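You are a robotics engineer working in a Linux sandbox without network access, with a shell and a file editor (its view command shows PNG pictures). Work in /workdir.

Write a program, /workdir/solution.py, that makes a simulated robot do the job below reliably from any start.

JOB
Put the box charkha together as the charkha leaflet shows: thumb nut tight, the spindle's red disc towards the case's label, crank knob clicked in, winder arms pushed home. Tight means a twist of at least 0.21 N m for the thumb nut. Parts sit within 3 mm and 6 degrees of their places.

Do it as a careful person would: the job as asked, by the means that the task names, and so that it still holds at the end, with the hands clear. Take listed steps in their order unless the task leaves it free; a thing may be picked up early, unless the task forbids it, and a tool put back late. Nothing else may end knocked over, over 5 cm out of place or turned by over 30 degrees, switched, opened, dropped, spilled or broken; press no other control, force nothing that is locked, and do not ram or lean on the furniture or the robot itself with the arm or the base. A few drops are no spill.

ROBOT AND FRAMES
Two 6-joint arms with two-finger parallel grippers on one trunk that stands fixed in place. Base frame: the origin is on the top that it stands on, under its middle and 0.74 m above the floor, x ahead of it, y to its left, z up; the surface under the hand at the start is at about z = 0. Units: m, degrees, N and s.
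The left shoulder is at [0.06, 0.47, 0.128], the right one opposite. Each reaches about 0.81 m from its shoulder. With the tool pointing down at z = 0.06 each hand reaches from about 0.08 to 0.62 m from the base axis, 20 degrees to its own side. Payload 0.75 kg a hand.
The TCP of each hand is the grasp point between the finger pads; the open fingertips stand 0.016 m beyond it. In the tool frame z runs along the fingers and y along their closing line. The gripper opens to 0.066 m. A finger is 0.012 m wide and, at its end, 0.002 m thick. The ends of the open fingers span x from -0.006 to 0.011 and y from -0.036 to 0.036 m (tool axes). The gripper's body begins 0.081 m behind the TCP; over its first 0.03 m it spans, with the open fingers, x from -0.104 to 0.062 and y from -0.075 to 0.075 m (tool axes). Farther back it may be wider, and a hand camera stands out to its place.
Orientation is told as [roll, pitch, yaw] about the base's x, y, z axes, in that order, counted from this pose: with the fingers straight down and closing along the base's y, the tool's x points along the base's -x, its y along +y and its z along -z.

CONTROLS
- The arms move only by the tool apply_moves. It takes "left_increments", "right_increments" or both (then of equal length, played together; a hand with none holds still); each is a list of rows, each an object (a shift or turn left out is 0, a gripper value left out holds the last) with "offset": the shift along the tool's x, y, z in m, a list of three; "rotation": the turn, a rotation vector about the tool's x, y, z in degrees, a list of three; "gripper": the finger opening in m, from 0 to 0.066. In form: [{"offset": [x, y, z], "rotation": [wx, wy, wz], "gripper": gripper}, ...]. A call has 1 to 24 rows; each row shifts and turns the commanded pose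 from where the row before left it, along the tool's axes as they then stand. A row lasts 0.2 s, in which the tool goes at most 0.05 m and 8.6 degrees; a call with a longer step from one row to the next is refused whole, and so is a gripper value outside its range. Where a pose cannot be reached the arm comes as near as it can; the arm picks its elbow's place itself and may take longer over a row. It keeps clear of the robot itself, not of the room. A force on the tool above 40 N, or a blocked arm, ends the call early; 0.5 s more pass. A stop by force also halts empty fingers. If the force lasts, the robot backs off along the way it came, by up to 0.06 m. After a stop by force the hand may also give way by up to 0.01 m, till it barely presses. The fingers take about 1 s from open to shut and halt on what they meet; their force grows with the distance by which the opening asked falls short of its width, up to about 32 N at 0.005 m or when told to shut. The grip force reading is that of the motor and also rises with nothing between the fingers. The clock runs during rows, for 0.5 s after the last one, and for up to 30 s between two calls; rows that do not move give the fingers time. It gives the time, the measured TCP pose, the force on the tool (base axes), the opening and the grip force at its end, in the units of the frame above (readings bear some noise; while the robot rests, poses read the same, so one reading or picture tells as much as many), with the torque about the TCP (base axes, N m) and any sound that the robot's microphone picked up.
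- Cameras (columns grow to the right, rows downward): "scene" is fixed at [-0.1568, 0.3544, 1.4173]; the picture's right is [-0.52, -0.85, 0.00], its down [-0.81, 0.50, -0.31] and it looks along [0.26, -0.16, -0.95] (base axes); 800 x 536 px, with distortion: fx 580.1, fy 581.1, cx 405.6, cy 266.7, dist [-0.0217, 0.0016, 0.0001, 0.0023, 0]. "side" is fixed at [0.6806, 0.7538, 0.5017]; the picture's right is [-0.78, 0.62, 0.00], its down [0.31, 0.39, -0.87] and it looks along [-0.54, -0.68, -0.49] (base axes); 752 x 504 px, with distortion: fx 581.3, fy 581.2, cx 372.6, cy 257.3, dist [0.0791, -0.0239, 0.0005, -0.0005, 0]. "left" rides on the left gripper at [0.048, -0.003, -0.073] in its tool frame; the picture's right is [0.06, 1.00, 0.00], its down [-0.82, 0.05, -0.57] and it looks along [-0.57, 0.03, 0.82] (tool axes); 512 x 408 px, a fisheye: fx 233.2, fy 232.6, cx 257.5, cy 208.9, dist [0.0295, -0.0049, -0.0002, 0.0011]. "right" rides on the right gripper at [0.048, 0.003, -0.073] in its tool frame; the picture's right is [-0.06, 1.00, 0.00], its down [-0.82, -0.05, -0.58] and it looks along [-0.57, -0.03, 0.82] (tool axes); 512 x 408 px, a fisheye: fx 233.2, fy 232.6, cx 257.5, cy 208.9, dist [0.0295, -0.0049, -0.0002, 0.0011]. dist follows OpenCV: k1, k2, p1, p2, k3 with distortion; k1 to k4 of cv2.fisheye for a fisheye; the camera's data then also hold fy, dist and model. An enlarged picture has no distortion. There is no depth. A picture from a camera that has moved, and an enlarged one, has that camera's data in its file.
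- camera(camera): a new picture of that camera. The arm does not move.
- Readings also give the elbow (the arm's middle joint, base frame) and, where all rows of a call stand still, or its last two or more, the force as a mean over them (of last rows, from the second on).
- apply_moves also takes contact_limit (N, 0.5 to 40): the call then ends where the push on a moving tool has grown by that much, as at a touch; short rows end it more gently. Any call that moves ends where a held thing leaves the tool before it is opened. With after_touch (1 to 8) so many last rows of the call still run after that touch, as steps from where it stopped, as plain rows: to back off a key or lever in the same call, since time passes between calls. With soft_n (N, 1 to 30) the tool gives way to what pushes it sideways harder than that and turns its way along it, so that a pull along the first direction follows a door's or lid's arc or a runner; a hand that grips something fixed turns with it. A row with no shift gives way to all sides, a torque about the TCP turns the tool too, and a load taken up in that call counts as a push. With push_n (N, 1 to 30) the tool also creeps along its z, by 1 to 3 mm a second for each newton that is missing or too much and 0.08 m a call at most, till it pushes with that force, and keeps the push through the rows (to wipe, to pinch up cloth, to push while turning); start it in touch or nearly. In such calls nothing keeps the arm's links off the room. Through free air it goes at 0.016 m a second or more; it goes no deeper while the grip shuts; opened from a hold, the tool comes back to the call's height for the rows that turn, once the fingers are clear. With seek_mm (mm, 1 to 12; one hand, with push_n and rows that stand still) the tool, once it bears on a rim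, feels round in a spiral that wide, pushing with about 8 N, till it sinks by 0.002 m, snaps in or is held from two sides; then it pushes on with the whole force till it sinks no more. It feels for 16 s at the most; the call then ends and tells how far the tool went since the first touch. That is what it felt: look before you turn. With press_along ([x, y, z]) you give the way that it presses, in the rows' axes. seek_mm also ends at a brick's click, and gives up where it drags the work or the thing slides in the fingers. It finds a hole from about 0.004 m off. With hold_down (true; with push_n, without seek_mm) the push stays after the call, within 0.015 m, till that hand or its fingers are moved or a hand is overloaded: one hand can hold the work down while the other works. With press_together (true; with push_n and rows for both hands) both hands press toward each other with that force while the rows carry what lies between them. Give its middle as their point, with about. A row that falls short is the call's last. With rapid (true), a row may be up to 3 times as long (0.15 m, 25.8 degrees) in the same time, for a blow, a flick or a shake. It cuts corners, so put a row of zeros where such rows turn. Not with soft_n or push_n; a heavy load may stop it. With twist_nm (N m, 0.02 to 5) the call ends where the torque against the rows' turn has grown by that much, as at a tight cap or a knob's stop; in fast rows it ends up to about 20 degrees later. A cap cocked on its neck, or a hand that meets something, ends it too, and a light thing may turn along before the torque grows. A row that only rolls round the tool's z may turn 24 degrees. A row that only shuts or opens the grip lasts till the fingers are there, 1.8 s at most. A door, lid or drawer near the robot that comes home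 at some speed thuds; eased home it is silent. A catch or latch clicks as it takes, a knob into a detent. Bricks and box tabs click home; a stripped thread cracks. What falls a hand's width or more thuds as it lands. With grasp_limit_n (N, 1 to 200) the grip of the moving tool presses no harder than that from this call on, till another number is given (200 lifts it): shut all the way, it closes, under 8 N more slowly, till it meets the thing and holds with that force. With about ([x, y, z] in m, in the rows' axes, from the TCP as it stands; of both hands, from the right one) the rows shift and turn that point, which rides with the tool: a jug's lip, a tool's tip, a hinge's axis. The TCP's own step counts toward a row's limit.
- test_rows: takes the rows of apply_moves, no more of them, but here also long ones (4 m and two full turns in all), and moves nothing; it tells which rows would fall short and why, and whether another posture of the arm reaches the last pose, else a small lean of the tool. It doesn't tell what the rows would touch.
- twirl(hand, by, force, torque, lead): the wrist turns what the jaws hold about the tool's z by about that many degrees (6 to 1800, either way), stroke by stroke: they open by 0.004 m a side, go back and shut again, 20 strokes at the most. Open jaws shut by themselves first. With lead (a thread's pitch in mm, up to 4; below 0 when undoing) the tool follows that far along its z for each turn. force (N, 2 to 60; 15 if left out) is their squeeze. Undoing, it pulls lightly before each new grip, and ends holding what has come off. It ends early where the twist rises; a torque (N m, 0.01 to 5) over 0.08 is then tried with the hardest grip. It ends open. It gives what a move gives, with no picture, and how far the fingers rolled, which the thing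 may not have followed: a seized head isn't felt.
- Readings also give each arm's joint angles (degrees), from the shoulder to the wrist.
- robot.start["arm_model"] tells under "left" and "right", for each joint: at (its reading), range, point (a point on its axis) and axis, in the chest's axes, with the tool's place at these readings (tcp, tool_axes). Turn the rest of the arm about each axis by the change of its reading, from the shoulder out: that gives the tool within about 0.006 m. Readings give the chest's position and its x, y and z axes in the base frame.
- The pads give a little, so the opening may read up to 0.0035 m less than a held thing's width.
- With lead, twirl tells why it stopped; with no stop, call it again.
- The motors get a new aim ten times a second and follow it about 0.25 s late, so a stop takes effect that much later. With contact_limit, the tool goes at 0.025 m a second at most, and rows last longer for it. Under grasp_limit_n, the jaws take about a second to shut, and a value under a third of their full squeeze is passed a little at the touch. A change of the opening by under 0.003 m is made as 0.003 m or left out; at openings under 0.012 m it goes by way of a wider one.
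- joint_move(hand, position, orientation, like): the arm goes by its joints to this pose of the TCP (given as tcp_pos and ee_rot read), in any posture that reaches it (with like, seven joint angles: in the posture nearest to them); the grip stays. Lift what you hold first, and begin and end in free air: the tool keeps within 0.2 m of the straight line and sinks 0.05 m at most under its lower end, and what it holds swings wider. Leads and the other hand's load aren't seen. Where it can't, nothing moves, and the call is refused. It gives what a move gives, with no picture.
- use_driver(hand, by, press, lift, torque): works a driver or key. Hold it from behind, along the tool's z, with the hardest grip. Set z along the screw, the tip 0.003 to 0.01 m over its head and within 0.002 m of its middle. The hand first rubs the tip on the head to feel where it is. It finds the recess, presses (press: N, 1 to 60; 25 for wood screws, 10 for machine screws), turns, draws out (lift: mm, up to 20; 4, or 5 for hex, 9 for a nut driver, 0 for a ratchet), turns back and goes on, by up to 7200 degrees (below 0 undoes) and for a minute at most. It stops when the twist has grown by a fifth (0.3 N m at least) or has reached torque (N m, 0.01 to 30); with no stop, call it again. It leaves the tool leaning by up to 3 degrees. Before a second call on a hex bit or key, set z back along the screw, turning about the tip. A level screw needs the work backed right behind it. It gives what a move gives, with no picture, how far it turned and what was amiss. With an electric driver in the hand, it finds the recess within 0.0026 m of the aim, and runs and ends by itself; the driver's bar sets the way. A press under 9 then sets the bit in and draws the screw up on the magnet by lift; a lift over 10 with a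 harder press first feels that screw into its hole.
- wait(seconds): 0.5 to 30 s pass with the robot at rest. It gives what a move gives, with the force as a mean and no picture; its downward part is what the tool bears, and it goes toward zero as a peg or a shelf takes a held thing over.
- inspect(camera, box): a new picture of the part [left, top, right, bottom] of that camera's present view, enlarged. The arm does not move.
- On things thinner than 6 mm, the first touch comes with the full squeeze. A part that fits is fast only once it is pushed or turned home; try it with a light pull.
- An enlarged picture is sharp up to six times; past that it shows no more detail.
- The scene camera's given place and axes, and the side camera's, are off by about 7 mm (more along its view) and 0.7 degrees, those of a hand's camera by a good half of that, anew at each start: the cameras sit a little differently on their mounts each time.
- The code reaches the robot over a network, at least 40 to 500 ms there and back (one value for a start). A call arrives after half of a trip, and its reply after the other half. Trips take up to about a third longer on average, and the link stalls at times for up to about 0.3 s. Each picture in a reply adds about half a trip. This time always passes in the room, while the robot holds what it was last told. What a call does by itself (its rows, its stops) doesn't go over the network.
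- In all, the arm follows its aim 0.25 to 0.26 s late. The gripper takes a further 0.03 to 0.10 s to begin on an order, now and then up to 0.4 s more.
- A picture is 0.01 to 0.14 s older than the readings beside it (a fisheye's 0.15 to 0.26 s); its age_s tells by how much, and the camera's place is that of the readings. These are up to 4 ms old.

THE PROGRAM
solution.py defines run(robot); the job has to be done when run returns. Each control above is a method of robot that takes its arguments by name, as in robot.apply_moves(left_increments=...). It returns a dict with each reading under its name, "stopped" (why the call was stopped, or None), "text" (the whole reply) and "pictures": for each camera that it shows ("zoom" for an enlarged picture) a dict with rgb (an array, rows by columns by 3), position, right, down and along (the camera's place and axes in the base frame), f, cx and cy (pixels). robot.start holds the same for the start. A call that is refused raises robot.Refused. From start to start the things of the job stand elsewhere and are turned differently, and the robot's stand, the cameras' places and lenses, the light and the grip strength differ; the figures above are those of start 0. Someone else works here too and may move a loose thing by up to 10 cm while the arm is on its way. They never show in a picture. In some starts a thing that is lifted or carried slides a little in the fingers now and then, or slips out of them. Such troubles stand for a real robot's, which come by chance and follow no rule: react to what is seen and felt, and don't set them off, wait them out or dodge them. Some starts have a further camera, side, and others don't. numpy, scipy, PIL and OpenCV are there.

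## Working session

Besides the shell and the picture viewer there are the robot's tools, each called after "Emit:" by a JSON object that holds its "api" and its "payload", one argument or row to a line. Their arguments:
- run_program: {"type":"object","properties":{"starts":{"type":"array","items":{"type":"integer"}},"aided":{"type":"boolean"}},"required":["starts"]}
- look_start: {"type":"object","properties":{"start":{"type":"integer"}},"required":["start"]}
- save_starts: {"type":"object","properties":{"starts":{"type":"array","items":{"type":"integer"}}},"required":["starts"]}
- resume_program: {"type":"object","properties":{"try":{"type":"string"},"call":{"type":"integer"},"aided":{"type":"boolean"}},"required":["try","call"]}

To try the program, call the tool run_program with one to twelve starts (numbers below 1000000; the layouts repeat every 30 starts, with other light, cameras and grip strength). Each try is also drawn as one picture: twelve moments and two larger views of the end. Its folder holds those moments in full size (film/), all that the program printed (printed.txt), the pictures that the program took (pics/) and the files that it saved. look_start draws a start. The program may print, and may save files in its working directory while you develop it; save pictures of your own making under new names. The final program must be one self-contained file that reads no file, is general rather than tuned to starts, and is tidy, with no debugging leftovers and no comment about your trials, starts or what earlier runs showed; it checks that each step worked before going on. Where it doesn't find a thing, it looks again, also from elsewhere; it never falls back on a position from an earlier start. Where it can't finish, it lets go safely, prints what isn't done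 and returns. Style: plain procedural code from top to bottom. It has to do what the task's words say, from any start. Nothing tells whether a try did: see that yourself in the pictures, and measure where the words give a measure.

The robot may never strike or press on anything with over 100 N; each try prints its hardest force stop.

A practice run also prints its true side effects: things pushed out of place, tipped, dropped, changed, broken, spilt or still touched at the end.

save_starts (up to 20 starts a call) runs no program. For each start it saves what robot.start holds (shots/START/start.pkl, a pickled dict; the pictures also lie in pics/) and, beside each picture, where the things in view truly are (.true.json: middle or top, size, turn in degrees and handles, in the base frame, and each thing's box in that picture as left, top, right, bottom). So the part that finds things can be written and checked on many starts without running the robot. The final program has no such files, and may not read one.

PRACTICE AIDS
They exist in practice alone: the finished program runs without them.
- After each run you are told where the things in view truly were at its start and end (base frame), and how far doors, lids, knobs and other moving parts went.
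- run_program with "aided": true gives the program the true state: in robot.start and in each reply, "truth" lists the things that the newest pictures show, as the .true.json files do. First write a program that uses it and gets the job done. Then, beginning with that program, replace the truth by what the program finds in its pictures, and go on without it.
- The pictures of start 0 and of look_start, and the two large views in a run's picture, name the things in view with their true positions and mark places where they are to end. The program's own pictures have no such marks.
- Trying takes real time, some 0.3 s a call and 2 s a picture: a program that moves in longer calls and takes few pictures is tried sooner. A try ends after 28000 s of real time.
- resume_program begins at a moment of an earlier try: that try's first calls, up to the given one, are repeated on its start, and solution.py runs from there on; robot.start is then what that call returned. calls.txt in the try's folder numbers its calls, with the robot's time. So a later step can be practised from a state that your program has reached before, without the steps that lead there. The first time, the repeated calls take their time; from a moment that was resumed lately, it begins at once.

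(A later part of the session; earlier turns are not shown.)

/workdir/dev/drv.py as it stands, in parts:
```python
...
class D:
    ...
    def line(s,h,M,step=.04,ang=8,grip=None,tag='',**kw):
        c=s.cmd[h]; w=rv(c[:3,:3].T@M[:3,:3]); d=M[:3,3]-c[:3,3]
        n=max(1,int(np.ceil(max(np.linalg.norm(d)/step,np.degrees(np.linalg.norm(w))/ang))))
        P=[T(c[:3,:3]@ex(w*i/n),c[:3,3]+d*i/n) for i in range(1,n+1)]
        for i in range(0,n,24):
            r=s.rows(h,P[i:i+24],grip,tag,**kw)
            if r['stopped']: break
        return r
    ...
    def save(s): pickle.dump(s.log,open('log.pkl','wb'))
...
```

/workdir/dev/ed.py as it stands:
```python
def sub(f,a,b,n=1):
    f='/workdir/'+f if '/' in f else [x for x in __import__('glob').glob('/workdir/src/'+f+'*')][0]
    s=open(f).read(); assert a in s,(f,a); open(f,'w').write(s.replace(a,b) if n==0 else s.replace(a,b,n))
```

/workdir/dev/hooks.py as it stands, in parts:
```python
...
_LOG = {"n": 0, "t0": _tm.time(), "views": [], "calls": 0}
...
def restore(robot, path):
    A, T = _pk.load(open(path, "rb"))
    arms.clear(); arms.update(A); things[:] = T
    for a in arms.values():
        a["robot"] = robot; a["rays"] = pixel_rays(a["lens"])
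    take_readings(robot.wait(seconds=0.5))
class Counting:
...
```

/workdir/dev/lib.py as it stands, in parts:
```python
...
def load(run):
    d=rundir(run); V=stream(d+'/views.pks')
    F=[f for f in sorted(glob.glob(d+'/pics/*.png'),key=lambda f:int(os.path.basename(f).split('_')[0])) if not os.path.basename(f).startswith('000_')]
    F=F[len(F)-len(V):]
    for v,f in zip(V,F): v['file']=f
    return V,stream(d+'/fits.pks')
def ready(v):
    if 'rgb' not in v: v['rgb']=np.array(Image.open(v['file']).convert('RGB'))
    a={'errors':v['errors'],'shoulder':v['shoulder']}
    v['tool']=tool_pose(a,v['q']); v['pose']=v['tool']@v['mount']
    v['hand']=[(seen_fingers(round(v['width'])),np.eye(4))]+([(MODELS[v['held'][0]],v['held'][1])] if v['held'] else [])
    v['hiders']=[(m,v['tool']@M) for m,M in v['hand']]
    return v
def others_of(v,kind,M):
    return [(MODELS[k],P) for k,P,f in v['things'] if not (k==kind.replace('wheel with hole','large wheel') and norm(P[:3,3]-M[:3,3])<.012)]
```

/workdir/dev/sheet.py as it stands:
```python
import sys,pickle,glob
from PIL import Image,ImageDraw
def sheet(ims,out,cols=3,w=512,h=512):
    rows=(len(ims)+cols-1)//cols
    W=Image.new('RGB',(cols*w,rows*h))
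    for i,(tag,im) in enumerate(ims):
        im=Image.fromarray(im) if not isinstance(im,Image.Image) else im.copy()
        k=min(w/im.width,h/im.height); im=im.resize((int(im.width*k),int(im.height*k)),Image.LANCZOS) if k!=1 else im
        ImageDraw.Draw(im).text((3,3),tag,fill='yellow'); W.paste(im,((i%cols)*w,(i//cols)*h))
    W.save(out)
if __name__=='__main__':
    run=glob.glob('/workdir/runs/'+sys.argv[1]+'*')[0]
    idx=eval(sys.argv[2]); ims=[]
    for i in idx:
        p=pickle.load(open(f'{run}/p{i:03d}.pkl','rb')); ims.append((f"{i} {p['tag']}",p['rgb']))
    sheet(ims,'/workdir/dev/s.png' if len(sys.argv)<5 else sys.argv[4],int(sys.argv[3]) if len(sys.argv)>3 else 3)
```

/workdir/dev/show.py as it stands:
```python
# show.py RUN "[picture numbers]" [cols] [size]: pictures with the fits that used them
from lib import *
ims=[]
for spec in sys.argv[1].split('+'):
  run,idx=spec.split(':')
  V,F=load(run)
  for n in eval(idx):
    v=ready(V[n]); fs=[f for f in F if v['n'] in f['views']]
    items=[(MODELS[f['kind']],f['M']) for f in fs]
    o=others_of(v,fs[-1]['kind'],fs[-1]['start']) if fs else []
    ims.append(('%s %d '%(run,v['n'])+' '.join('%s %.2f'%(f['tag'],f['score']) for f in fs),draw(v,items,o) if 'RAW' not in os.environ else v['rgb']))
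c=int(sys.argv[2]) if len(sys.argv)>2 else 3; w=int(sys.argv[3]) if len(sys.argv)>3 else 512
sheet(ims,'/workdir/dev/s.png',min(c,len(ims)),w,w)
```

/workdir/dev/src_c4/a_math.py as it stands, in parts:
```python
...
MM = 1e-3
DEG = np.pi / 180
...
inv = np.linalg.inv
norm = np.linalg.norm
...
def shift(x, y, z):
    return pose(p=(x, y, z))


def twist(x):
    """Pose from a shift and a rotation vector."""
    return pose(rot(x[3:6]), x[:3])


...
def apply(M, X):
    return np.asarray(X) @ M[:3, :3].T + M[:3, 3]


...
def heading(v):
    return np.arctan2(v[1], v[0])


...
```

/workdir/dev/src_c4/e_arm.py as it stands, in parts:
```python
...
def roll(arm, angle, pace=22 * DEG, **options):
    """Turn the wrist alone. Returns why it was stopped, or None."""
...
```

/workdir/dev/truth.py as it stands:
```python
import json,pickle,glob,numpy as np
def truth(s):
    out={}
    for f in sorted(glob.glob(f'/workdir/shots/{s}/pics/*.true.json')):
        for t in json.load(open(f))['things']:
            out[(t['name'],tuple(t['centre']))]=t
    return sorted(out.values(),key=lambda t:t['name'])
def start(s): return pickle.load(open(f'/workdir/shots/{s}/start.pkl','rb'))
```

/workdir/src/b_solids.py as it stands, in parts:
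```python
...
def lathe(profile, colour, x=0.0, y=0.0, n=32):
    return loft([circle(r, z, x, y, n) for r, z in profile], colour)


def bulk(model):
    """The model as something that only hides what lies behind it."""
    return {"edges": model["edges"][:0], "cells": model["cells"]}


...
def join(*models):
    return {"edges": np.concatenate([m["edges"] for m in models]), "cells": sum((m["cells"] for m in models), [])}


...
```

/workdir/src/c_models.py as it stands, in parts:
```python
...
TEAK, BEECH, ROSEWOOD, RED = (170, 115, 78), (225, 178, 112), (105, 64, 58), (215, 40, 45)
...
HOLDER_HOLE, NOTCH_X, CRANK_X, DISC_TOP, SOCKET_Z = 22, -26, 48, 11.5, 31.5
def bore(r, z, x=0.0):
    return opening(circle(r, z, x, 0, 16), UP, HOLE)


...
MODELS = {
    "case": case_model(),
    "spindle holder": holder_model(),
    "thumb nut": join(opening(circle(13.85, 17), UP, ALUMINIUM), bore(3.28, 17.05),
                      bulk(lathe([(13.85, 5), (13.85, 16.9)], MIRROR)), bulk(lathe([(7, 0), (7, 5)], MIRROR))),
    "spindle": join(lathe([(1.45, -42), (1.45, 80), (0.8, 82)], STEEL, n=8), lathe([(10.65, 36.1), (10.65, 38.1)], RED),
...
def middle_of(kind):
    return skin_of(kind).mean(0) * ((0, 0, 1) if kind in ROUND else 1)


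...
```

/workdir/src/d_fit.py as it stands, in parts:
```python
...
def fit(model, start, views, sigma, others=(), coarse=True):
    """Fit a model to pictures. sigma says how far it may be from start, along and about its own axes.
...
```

```bash
cd /workdir; grep -v "^left_\|^right_\|^chest\|joints allow a turn about the tool's z of: \[[-0-9., ]*\]$" runs/022_start28/log.txt | cut -c1-220; cd dev; RAW=1 python3 show.py "022_start28:[0,3,6,9,12,15,18,21]" 4 400
```

```text
[p0 813s c306] time_s: 528.4
[p2 825s c309]   grip winder arm 0.62 [ 0.04 -0.01 -0.08] [-0.08  0.02 -0.09] w 10.90
[p2 825s c309]   case 0.86 [-0.25 -0.3  -0.12] [0.02 0.01 0.06]
[p3 828s c310]   part winder hub 0.36 [-0.19 -0.72  0.42] [-0.01 -0.02  0.14]
[p3 828s c310] REL [ 0.47 50.65 26.06]
[p3 843s c311]   push 5 None [-2.1  8.5  2.7] ["left joints allow a turn about the tool's z of: [140.0, -210.0]"]
[p3 843s c311]   pushed -1.75 [ 0.62 -1.77  0.86] [-4.9 -5.  20.9]
[p5 854s c314]   grip winder arm 0.62 [0.01 0.   0.02] [-0.   -0.07  0.11] w 10.90
[p5 854s c314]   case 0.83 [ 0.07 -0.11  0.05] [ 0.03 -0.04 -0.02]
[p6 857s c315]   part winder hub 0.57 [ 0.57 -0.83 -0.58] [ 0.63  0.19 -0.59]
[p6 857s c315] REL [ 0.06 51.75 25.99]
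[p6 872s c316]   push 8 None [-3.1 12.3  2.5] ["left joints allow a turn about the tool's z of: [140.0, -210.0]"]
[p6 872s c316]   pushed -1.94 [ 1.23 -1.96  0.73] [-4.9 -6.8 22.8]
[p8 883s c319]   grip winder arm 0.64 [ 0.05 -0.01  0.02] [-0.03 -0.24  0.39] w 10.90
[p8 883s c319]   case 0.84 [-0.03 -0.17 -0.02] [ 0.   -0.02  0.01]
[p9 887s c320]   part winder hub 0.59 [ 0.19 -0.35 -0.34] [ 0.96  0.02 -0.25]
[p9 887s c320] REL [ 0.12 52.54 25.43]
[p9 901s c321]   push 11 None [-4.8 14.6  2.9] ["left joints allow a turn about the tool's z of: [140.0, -210.0]"]
[p9 901s c321]   pushed -2.33 [ 2.32 -2.36  0.38] [-4.4 -6.3 22.3]
[p11 911s c324]   grip winder arm 0.66 [ 0.18 -0.04 -0.21] [-0.07 -1.06  0.86] w 11.20
[p11 911s c324]   case 0.83 [-0.1   0.21 -0.13] [ 0.02 -0.01  0.05]
[p12 915s c325]   part winder hub 0.69 [ 0.03 -0.06 -0.09] [ 0.35 -0.11 -0.95]
[p12 915s c325] REL [ 0.19 52.46 25.28]
[p12 926s c326]   push 14 None [-4.2 17.5  4.3] ["left joints allow a turn about the tool's z of: [140.0, -210.0]"]
[p12 926s c326]   pushed -2.52 [ 3.43 -2.56 -0.37] [-4.4 -5.9 21.2]
[p14 937s c329]   grip winder arm 0.70 [ 0.36 -0.05 -0.36] [-0.11 -1.61  0.99] w 11.20
[p14 937s c329]   case 0.80 [-0.08 -0.02  0.15] [-0.   -0.01  0.  ]
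[p15 941s c330]   part winder hub 0.67 [0.12 0.16 0.11] [ 0.13 -0.02 -1.11]
[p15 941s c330] REL [-0.06 52.32 24.98]
[p15 955s c331]   push 17 None [-6.2 19.3  1.7] ["left joints allow a turn about the tool's z of: [140.0, -210.0]"]
[p15 955s c331]   pushed -5.70 [ 5.81 -5.77 -1.5 ] [-5.4 -6.6 21. ]
[p17 964s c334]   grip winder arm 0.46 [2.18 0.24 0.05] [ 0.19 -1.9   2.22] w 11.60
[p17 964s c334]   case 0.85 [-0.03 -0.21 -0.32] [-0.02 -0.02 -0.03]
[p18 968s c335]   part winder hub 0.68 [ 0.38  0.17 -0.03] [ 0.22  0.07 -1.21]
[p18 968s c335] REL [ 0.51 51.26 24.86]
[p18 978s c336]   push 20 None [-7.5 21.7  2.6] ["left joints allow a turn about the tool's z of: [140.0, -200.0]"]
[p18 978s c336]   pushed -25.79 [  4.14 -25.83  -1.54] [-4.9 -8.3 21.4]
[p20 986s c339]   grip winder arm 0.50 [ 0.57 -0.02 -1.71] [ 0.19  0.4  -1.98] w 11.20
[p20 986s c339]   case 0.84 [ 0.42 -0.53  0.15] [-0.08  0.    0.03]
[p21 989s c340]   part winder hub 0.20 [ 0.08 -0.23  0.07] [0.02 0.04 0.01]Traceback (most recent call last):
  File "/workdir/dev/show.py", line 8, in <module>
    v=ready(V[n]); fs=[f for f in F if v['n'] in f['views']]
            ~^^^
IndexError: list index out of range
```

View /workdir/dev/s.png

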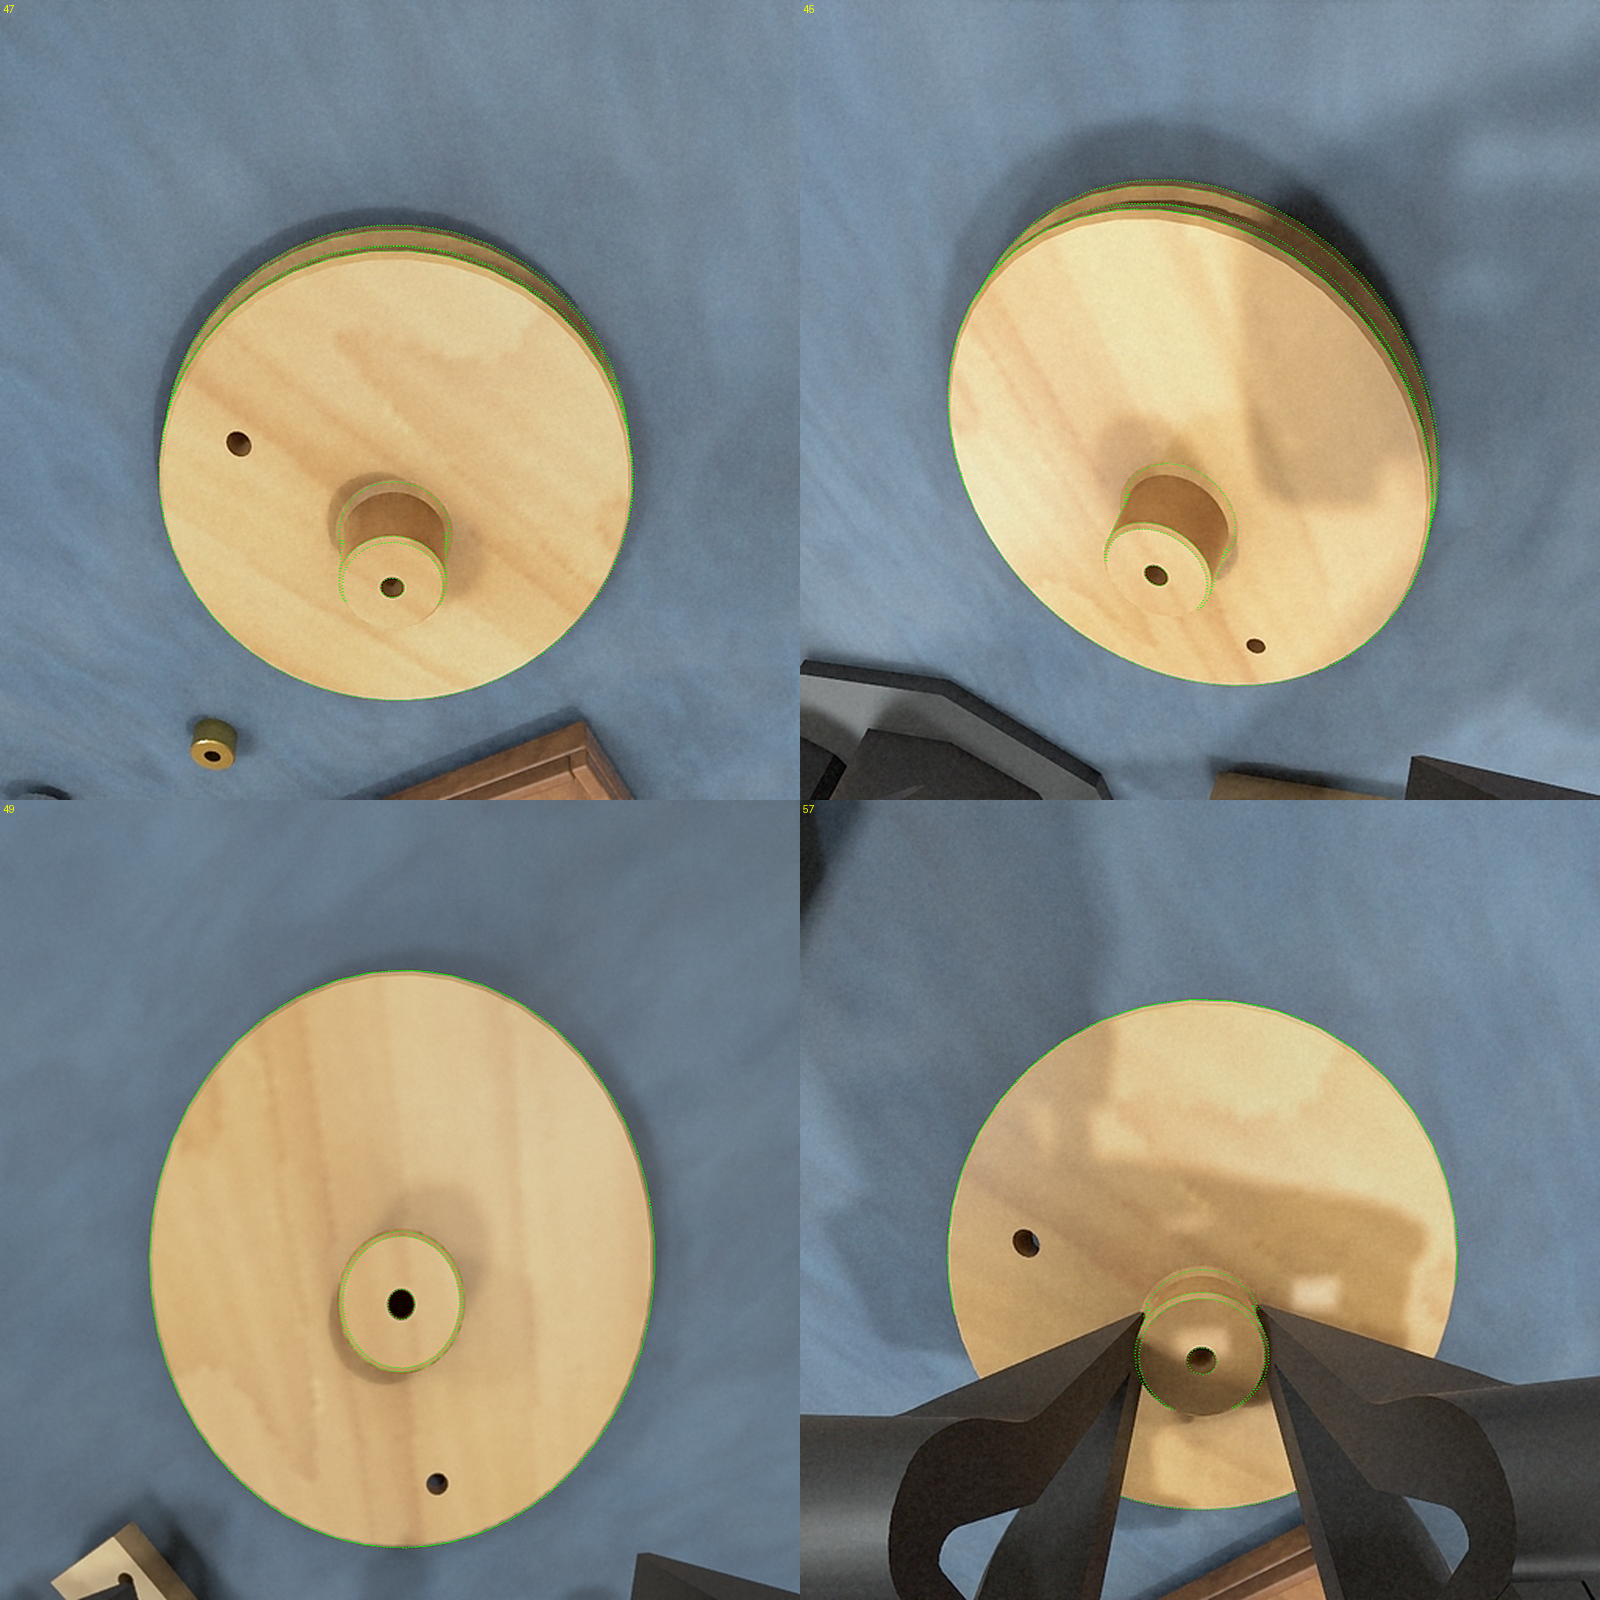

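```bash
cd /workdir/dev; RAW=1 python3 show.py "022_start28:[1,4,13,19]" 4 400; cp s.png s1.png; ls ../runs/00[3-9]_*/*.png ../runs/01[0-4]_*/*.png | grep -v film | tr '\n' ' '
```

```text
../runs/003_start0/case.png ../runs/003_start0/case_side.png ../runs/003_start0/leaf.png ../runs/003_start0/leaf1.png ../runs/003_start0/leaf2.png ../runs/003_start0/leaf3.png ../runs/003_start0/leaf4.png ../runs/003_start0/leafr.png ../runs/003_start0/leafr2.png ../runs/003_start0/leafr3.png ../runs/003_start0/parts_side.png 
```

View /workdir/dev/s1.png

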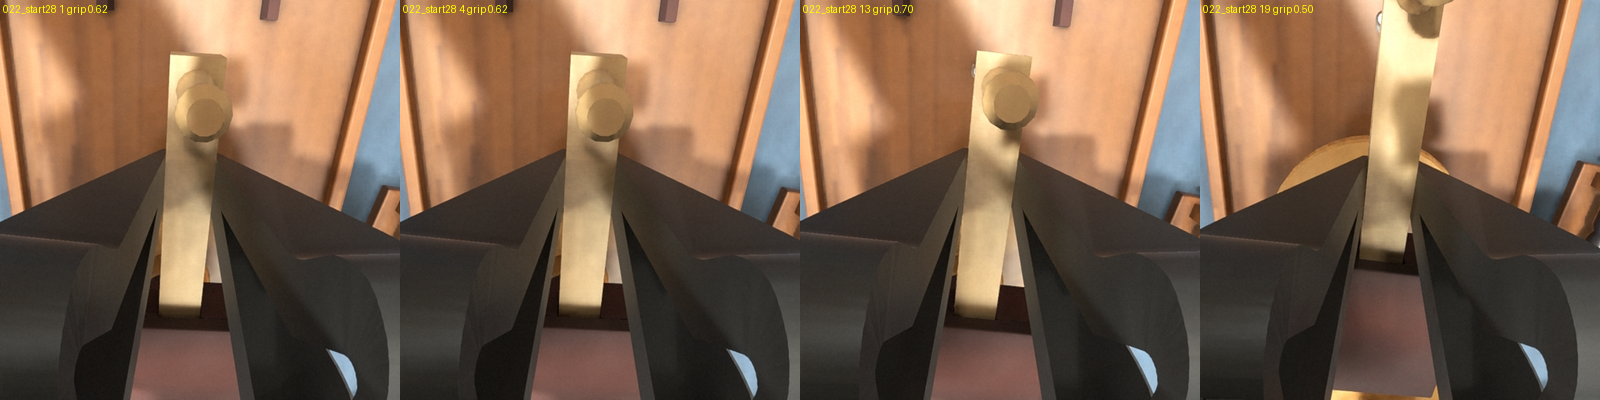

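```bash
cd /workdir/dev; cat > x_c.py <<'E'
def run(robot):
    robot = Counting(robot)
    _LOG["calls"] = 302; restore(robot, "/workdir/runs/021_start28/ck_302.pkl")
E
python3 - <<'E'
from PIL import Image
import glob
fs=['leafr2','leaf1','leaf2','leaf3','leaf4','leaf']
from sheet import sheet
import numpy as np
sheet([(f,np.array(Image.open(f'/workdir/runs/003_start0/{f}.png').convert('RGB'))) for f in fs],'s.png',3,530,530)
E
```

```text
(no output)
```

View /workdir/dev/s.png

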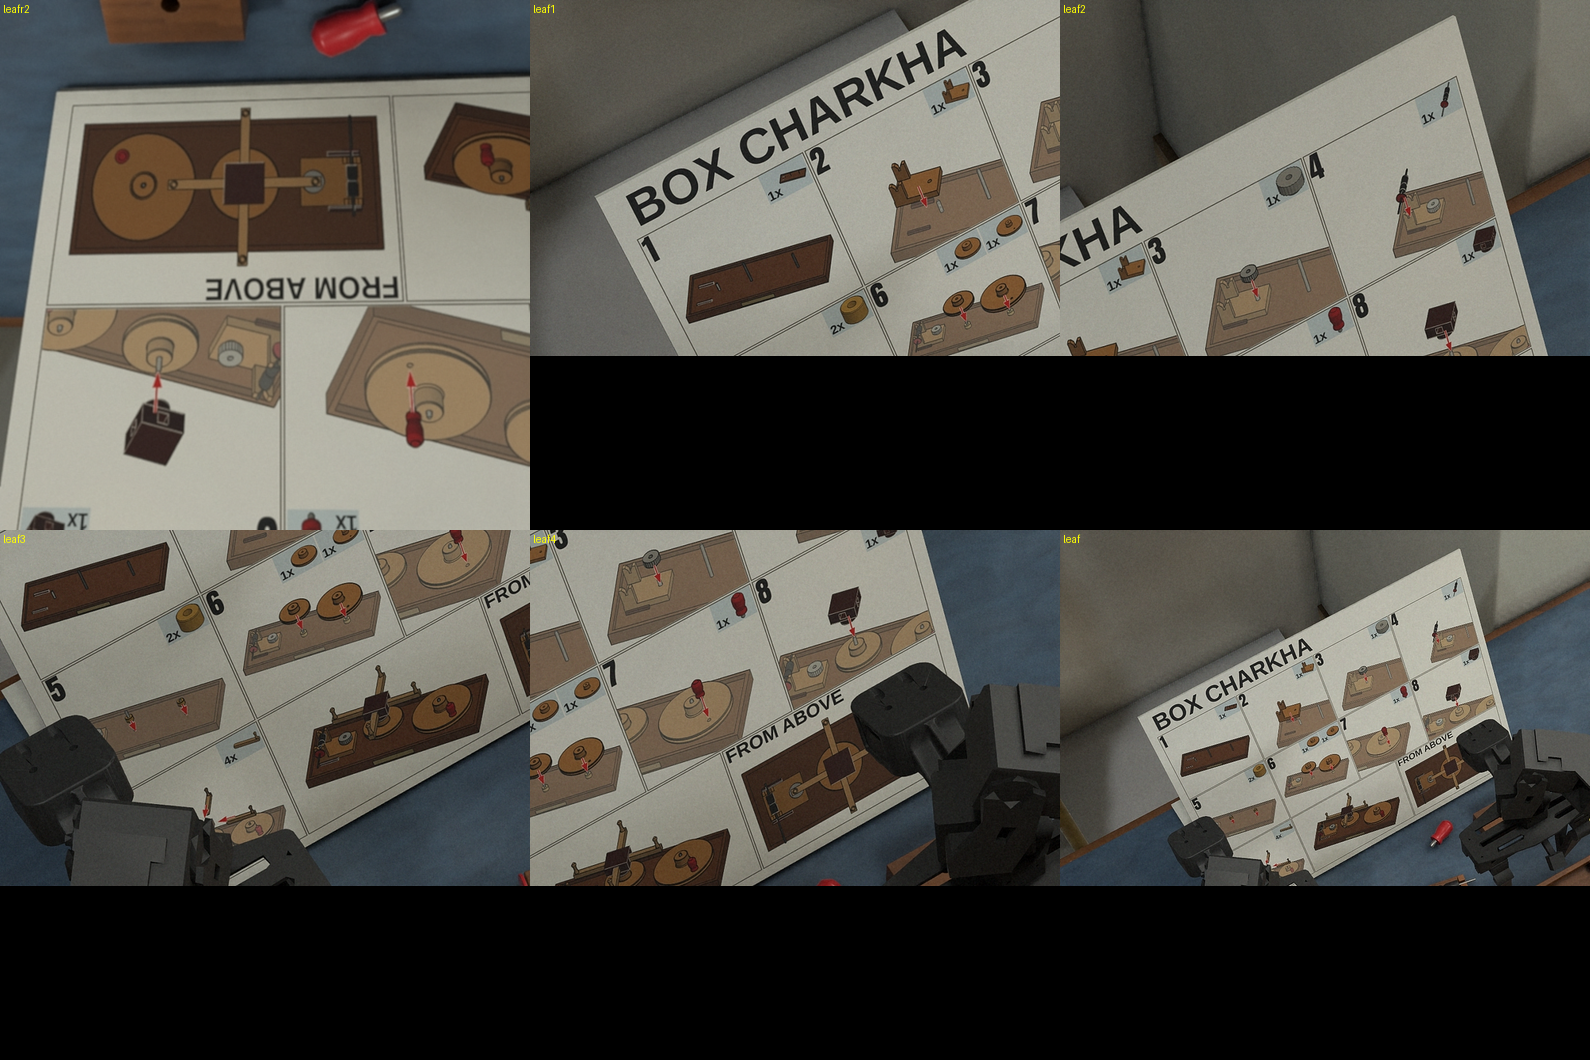

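```bash
cd /workdir/dev; python3 - <<'E'
from PIL import Image, ImageDraw
import numpy as np, cv2
im=np.array(Image.open('/workdir/runs/003_start0/leafr2.png').convert('RGB')); k=im.shape[0]/530
g=im.mean(2)
# refine the four outer edges of the case
c=np.array([[376.5,116],[85,125],[69,254.5],[384.5,248]])*k
lines=[]
for a,b in zip(c,np.roll(c,-1,0)):
    n=np.array([(b-a)[1],-(b-a)[0]]); n/=np.linalg.norm(n); P=[]
    for t in np.linspace(.05,.95,60):
        p=a+(b-a)*t; s=np.arange(-4,4.01,.1); q=(p+s[:,None]*n).astype(np.float32)
        v=cv2.remap(g.astype(np.float32),q[None,:,0],q[None,:,1],cv2.INTER_CUBIC)[0]
        if abs(v[0]-v[-1])>90: P.append(q[np.argmin(abs(v-(v[0]+v[-1])/2))])
    vx,vy,x0,y0=cv2.fitLine(np.array(P),cv2.DIST_HUBER,0,.01,.01).ravel(); lines.append(np.cross([x0,y0,1],[x0+vx,y0+vy,1]))
c=np.array([np.cross(lines[i-1],lines[i]) for i in range(4)]); c=c[:,:2]/c[:,2:]
S=4; dst=(np.array([[-190,-80],[190,-80],[190,80],[-190,80]])*[1,-1]+[200,110])*S
H=cv2.getPerspectiveTransform(c.astype(np.float32),dst.astype(np.float32))
out=cv2.warpPerspective(im,H,(400*S,220*S),flags=cv2.INTER_CUBIC); out=(255*(out/200.).clip(0,1)**.7).astype(np.uint8)
I=Image.fromarray(out); d=ImageDraw.Draw(I)
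def P(x,y): return ((x+200)*S,(110-y)*S)
for a in range(4):
    R=np.array([[np.cos(a*np.pi/2),-np.sin(a*np.pi/2)],[np.sin(a*np.pi/2),np.cos(a*np.pi/2)]])
    for r in (25,96):
        p,q=R@[r,-10]+[-22,0],R@[r,10]+[-22,0]; d.line([P(*p),P(*q)],fill=(0,255,0))
    p=R@[89,0]+[-22,0]; d.ellipse([P(p[0]-.5,p[1]+.5),P(p[0]+.5,p[1]-.5)],fill=(0,255,255))
for p in ((105+34,-34),(105,0),(-108,0),(-156,-37),(-156,-82),(-156,42)): d.ellipse([P(p[0]-.7,p[1]+.7),P(p[0]+.7,p[1]-.7)],fill=(0,255,255))
I.save('s.png')
E
```

```text
(no output)
```

View /workdir/dev/s.png

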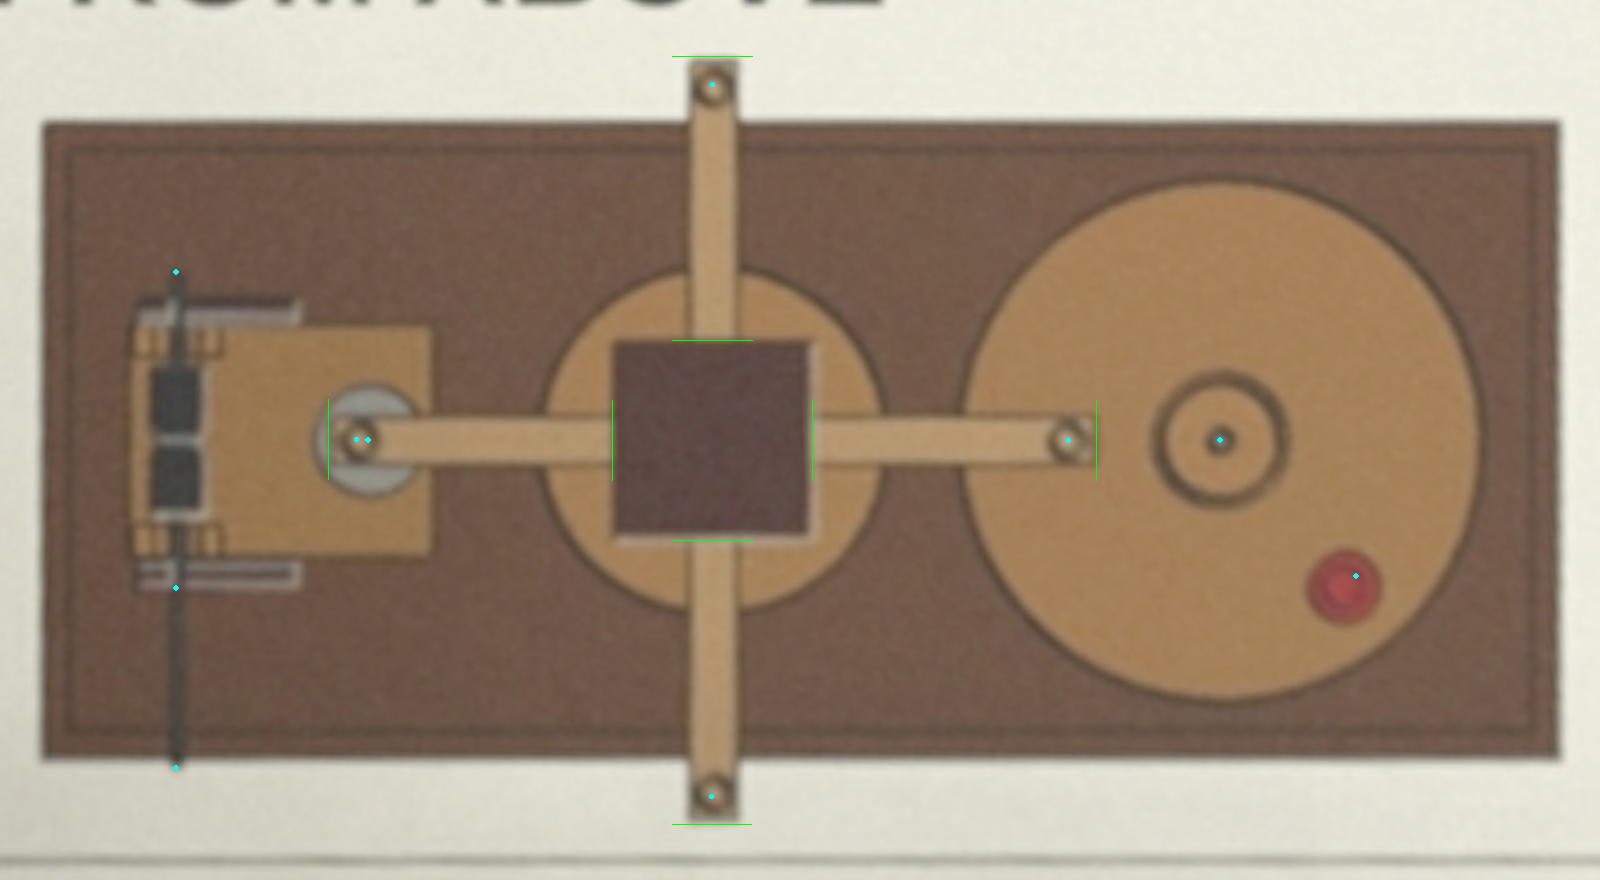

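```bash
cd /workdir/dev; python3 show.py "021_start28:[73,75,77,78,79,80]" 3 512; python3 - <<'E'
from lib import *
V,F=load('021_start28')
for f in F:
    if 72<=f['views'][0]<=80: print(f['tag'],f['kind'],f['views'],f['start'][:3,3]*1e3,f['M'][:3,3]*1e3,heading(f['M'][:,0])/DEG)
E
```

```text
grip crank knob [72, 73] [ 261.75 -110.19   73.59] [ 261.75 -110.49   74.19] 155.1571041164833
case case [72] [302.19  29.01  -1.05] [301.92  28.95  -0.98] -90.39368924042812
part large wheel [72, 74] [301.87 -76.37  26.33] [301.84 -76.21  26.42] -128.9199616979578
grip crank knob [76, 77] [ 271.74 -113.26   43.05] [ 271.62 -113.25   43.03] 156.00145213196402
case case [76] [301.92  28.95  -0.98] [302.1   29.09  -1.29] -90.37500406234523
part large wheel [76, 78] [302.04 -76.07  26.09] [302.25 -75.83  26.7 ] -128.88554399518878
case case [79] [302.1   29.09  -1.29] [301.92  29.16  -0.72] -90.25607841242832
part crank knob [79, 80] [ 272.2  -113.18   28.63] [ 269.61 -110.74   29.52] 155.9730615491105
```

View /workdir/dev/s.png

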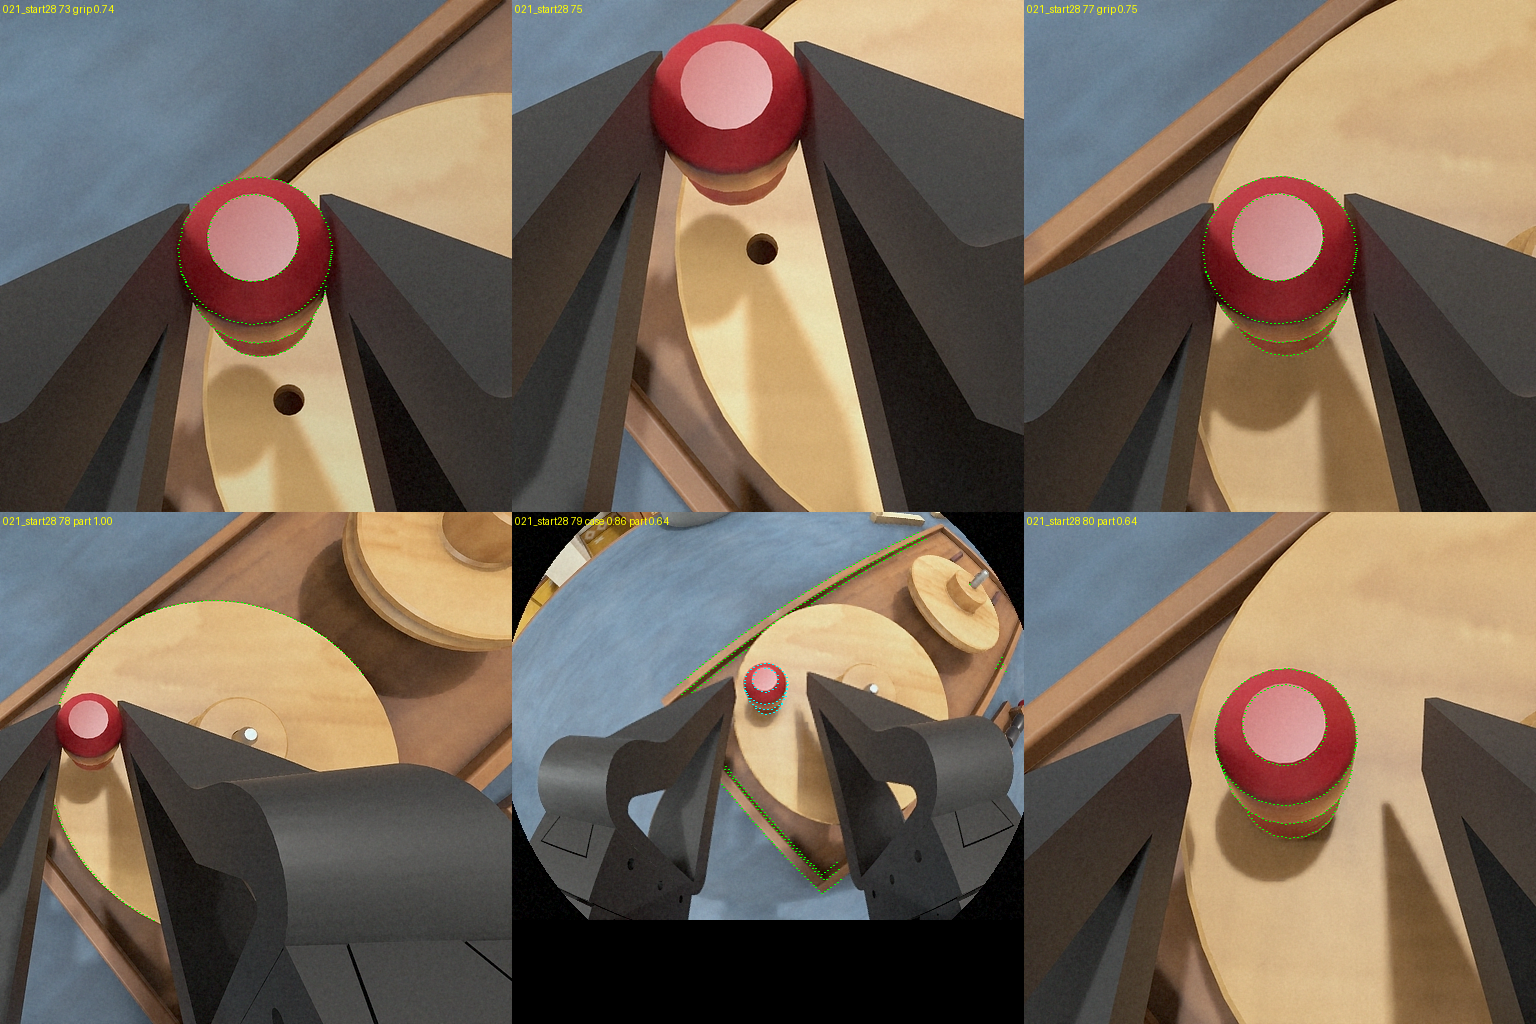

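```bash
cd /workdir/dev; python3 - <<'E'
from ed import sub
sub('c_','''    "small wheel": join(lathe([(44, 16.3), (44, 24.7)], BEECH, n=48), lathe([(15.2, 24.7), (15.2, 40)], BEECH),
                        lathe([(15, 0), (15, 16.3)], BEECH), bore(3.27, 40)),
    "large wheel": join(lathe([(66, 1.3), (66, DISC_TOP)], BEECH, n=64), lathe([(15.3, DISC_TOP), (15.3, 32)], BEECH),
                        bulk(lathe([(15, 0), (15, 1.3)], BEECH)), bore(3.25, 32)),
''','''    "small wheel": wheel_model(44, 15.85, 24.2, 40),
    "large wheel": wheel_model(66, 1, DISC_TOP, 32),
''')
sub('c_','''def hub_model():''','''def wheel_model(r, low, high, top):
    return join(lathe([(r, low), (r, high)], BEECH, n=56), lathe([(15, high + 0.7), (15, top - 0.7)], BEECH),
                bulk(lathe([(15, 0), (15, top - 1), (14, top)], BEECH)), bore(3.25, top))


def hub_model():''')
sub('c_','22, -26, 48, 11.5, 31.5','22, -26, 48, 11.2, 31.5')
E
cat > t_sep.py <<'E'
# score separation of right and wrong fits, per kind
from lib import *
import lib, collections
rng=np.random.default_rng(0)
k=float(sys.argv[1])
def strength(change, step):
    return np.maximum((change * step).sum(-1), np.where(step.any(-1), k, 0.75) * norm(change, axis=-1))
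lib.strength=strength
R=collections.defaultdict(list)
for run in sys.argv[2].split(','):
    V,F=load(run); V={v['n']:v for v in V}
    for f in F[::1]:
        if f['score']<.42: continue
        vs=[ready(V[n]) for n in f['views']]; o=others_of(vs[-1],f['kind'],f['start']); m=MODELS[f['kind']]
        if f['kind']=='case' and rng.random()<.6: continue
        M,sc,_=fit(m,f['start'],vs,f['spread'],o); mid=middle_of(f['kind']) if f['kind']!='case' else apply(inv(M),vs[0]['tool'][:3,3])
        M2=fit(m,f['start']@twist(f['spread']@rng.standard_normal(6)),vs,f['spread'],o)[0]
        a=rng.random()*6.28; far=fit(m,shift(.007*np.cos(a),.007*np.sin(a),0)@f['start'],vs,f['spread']*.3,o)[1]
        R[f['kind'],f['tag']].append((f['score'],sc,far,norm(apply(M,mid)-apply(f['M'],mid))/MM,norm(apply(M,mid)-apply(M2,mid))/MM))
for key,r in sorted(R.items()):
    r=np.array(r); print('%-15s %-5s n%2d old %.2f/%.2f new %.2f/%.2f far %.2f/%.2f dold %.2f/%.2f rep %.2f/%.2f'%(*key,len(r),r[:,0].min(),r[:,0].mean(),r[:,1].min(),r[:,1].mean(),r[:,2].mean(),r[:,2].max(),r[:,3].mean(),r[:,3].max(),r[:,4].mean(),r[:,4].max()))
E
RUNS=021_start14,021_start21,021_start28,021_start19,020_start19; python3 t_sep.py 0 $RUNS > /tmp/a.txt & python3 t_sep.py 0.6 $RUNS > /tmp/b.txt; wait; paste -d'\n' /tmp/a.txt /tmp/b.txt
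```

```text
brass bush      grip  n14 old 0.82/0.91 new 0.82/0.91 far 0.18/0.30 dold 0.00/0.00 rep 0.06/0.22
brass bush      grip  n14 old 0.82/0.91 new 0.82/0.91 far 0.17/0.30 dold 0.00/0.00 rep 0.06/0.22
brass bush      look  n 4 old 0.89/0.93 new 0.89/0.93 far 0.16/0.24 dold 0.00/0.00 rep 0.18/0.53
brass bush      look  n 4 old 0.89/0.93 new 0.89/0.93 far 0.16/0.24 dold 0.00/0.00 rep 0.18/0.53
brass bush      part  n 4 old 0.86/0.91 new 0.86/0.91 far 0.15/0.20 dold 0.00/0.00 rep 0.16/0.39
brass bush      part  n 4 old 0.86/0.91 new 0.86/0.91 far 0.15/0.20 dold 0.00/0.00 rep 0.16/0.39
case            case  n29 old 0.60/0.81 new 0.60/0.82 far 0.33/0.85 dold 0.27/1.18 rep 0.46/2.00
case            case  n29 old 0.60/0.81 new 0.64/0.87 far 0.44/0.93 dold 0.33/2.40 rep 0.41/1.71
crank knob      grip  n 5 old 0.74/0.79 new 0.74/0.79 far 0.15/0.21 dold 0.00/0.00 rep 0.10/0.24
crank knob      grip  n 5 old 0.74/0.79 new 0.78/0.85 far 0.18/0.22 dold 0.06/0.12 rep 0.17/0.39
crank knob      look  n 3 old 0.73/0.85 new 0.73/0.85 far 0.27/0.31 dold 0.00/0.00 rep 0.09/0.12
crank knob      look  n 3 old 0.73/0.85 new 0.74/0.85 far 0.27/0.33 dold 0.03/0.05 rep 0.08/0.14
crank knob      part  n 1 old 0.64/0.64 new 0.64/0.64 far 0.15/0.15 dold 0.00/0.00 rep 0.08/0.08
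crank knob      part  n 1 old 0.64/0.64 new 0.85/0.85 far 0.20/0.20 dold 0.06/0.06 rep 0.09/0.09
large wheel     grip  n 3 old 0.74/0.77 new 0.76/0.79 far 0.08/0.12 dold 0.24/0.26 rep 0.02/0.04
large wheel     grip  n 3 old 0.74/0.77 new 0.83/0.86 far 0.12/0.17 dold 0.25/0.26 rep 0.01/0.02
large wheel     look  n 1 old 0.90/0.90 new 0.89/0.89 far 0.06/0.06 dold 0.26/0.26 rep 0.04/0.04
large wheel     look  n 1 old 0.90/0.90 new 0.92/0.92 far 0.08/0.08 dold 0.26/0.26 rep 0.04/0.04
large wheel     part  n 5 old 0.73/0.92 new 0.73/0.90 far 0.27/0.95 dold 0.25/0.30 rep 0.11/0.16
large wheel     part  n 5 old 0.73/0.92 new 0.80/0.93 far 0.13/0.19 dold 0.29/0.47 rep 0.13/0.26
small wheel     grip  n 8 old 0.43/0.52 new 0.51/0.61 far 0.06/0.09 dold 0.44/0.50 rep 0.02/0.06
small wheel     grip  n 8 old 0.43/0.52 new 0.67/0.75 far 0.12/0.17 dold 0.43/0.48 rep 0.02/0.07
small wheel     look  n 2 old 0.82/0.83 new 0.85/0.86 far 0.11/0.14 dold 0.47/0.49 rep 0.03/0.04
small wheel     look  n 2 old 0.82/0.83 new 0.87/0.87 far 0.13/0.16 dold 0.46/0.48 rep 0.03/0.05
small wheel     part  n 1 old 0.55/0.55 new 0.57/0.57 far 0.06/0.06 dold 0.43/0.43 rep 0.01/0.01
small wheel     part  n 1 old 0.55/0.55 new 0.71/0.71 far 0.11/0.11 dold 0.40/0.40 rep 0.00/0.00
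spindle         grip  n 6 old 0.66/0.72 new 0.66/0.72 far 0.27/0.44 dold 0.08/0.32 rep 0.25/0.36
spindle         grip  n 6 old 0.66/0.72 new 0.68/0.74 far 0.29/0.47 dold 0.13/0.20 rep 0.21/0.45
spindle         look  n 2 old 0.76/0.80 new 0.74/0.79 far 0.15/0.21 dold 0.09/0.19 rep 0.86/1.47
spindle         look  n 2 old 0.76/0.80 new 0.74/0.78 far 0.18/0.23 dold 0.16/0.16 rep 0.50/0.51
spindle         part  n 2 old 0.66/0.70 new 0.66/0.67 far 0.10/0.11 dold 0.19/0.37 rep 1.17/1.42
spindle         part  n 2 old 0.66/0.70 new 0.68/0.69 far 0.13/0.13 dold 0.24/0.36 rep 0.56/0.89
spindle holder  grip  n 9 old 0.50/0.60 new 0.50/0.60 far 0.11/0.16 dold 0.00/0.00 rep 0.02/0.04
spindle holder  grip  n 9 old 0.50/0.60 new 0.63/0.70 far 0.15/0.24 dold 0.03/0.09 rep 0.03/0.10
spindle holder  look  n 3 old 0.64/0.69 new 0.64/0.69 far 0.21/0.23 dold 0.00/0.00 rep 0.01/0.01
spindle holder  look  n 3 old 0.64/0.69 new 0.71/0.75 far 0.27/0.29 dold 0.01/0.02 rep 0.01/0.01
spindle holder  part  n 7 old 0.50/0.55 new 0.50/0.55 far 0.08/0.17 dold 0.00/0.00 rep 0.06/0.13
spindle holder  part  n 7 old 0.50/0.55 new 0.67/0.71 far 0.12/0.20 dold 0.04/0.06 rep 0.07/0.13
thumb nut       grip  n11 old 0.45/0.54 new 0.55/0.60 far 0.09/0.15 dold 0.16/1.14 rep 0.78/2.56
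thumb nut       grip  n11 old 0.45/0.54 new 0.55/0.60 far 0.09/0.15 dold 0.16/1.14 rep 0.78/2.56
thumb nut       look  n 7 old 0.55/0.65 new 0.61/0.68 far 0.11/0.19 dold 0.29/0.96 rep 0.75/1.28
thumb nut       look  n 7 old 0.55/0.65 new 0.61/0.68 far 0.11/0.19 dold 0.29/0.96 rep 0.75/1.28
thumb nut       part  n 2 old 0.58/0.67 new 0.73/0.74 far 0.06/0.07 dold 0.08/0.16 rep 0.48/0.56
thumb nut       part  n 2 old 0.58/0.67 new 0.73/0.74 far 0.06/0.07 dold 0.08/0.16 rep 0.48/0.56
winder arm      grip  n 3 old 0.71/0.74 new 0.71/0.74 far 0.19/0.47 dold 0.00/0.00 rep 0.05/0.07
winder arm      grip  n 3 old 0.71/0.74 new 0.77/0.79 far 0.22/0.49 dold 0.01/0.01 rep 0.05/0.08
winder arm      look  n 1 old 0.85/0.85 new 0.85/0.85 far 0.40/0.40 dold 0.00/0.00 rep 0.48/0.48
winder arm      look  n 1 old 0.85/0.85 new 0.86/0.86 far 0.42/0.42 dold 0.34/0.34 rep 0.76/0.76
winder arm      part  n 1 old 0.53/0.53 new 0.53/0.53 far 0.02/0.02 dold 0.00/0.00 rep 0.99/0.99
winder arm      part  n 1 old 0.53/0.53 new 0.66/0.66 far 0.16/0.16 dold 0.01/0.01 rep 0.99/0.99
winder hub      grip  n 5 old 0.81/0.83 new 0.81/0.83 far 0.13/0.46 dold 0.00/0.00 rep 0.02/0.04
winder hub      grip  n 5 old 0.81/0.83 new 0.82/0.85 far 0.21/0.51 dold 0.01/0.02 rep 0.02/0.04
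winder hub      look  n 1 old 0.89/0.89 new 0.89/0.89 far 0.45/0.45 dold 0.00/0.00 rep 0.01/0.01
winder hub      look  n 1 old 0.89/0.89 new 0.90/0.90 far 0.13/0.13 dold 0.00/0.00 rep 0.01/0.01
winder hub      part  n 3 old 0.67/0.76 new 0.67/0.76 far 0.03/0.07 dold 0.00/0.01 rep 0.22/0.29
winder hub      part  n 3 old 0.67/0.76 new 0.77/0.83 far 0.10/0.15 dold 0.06/0.11 rep 0.26/0.37
```

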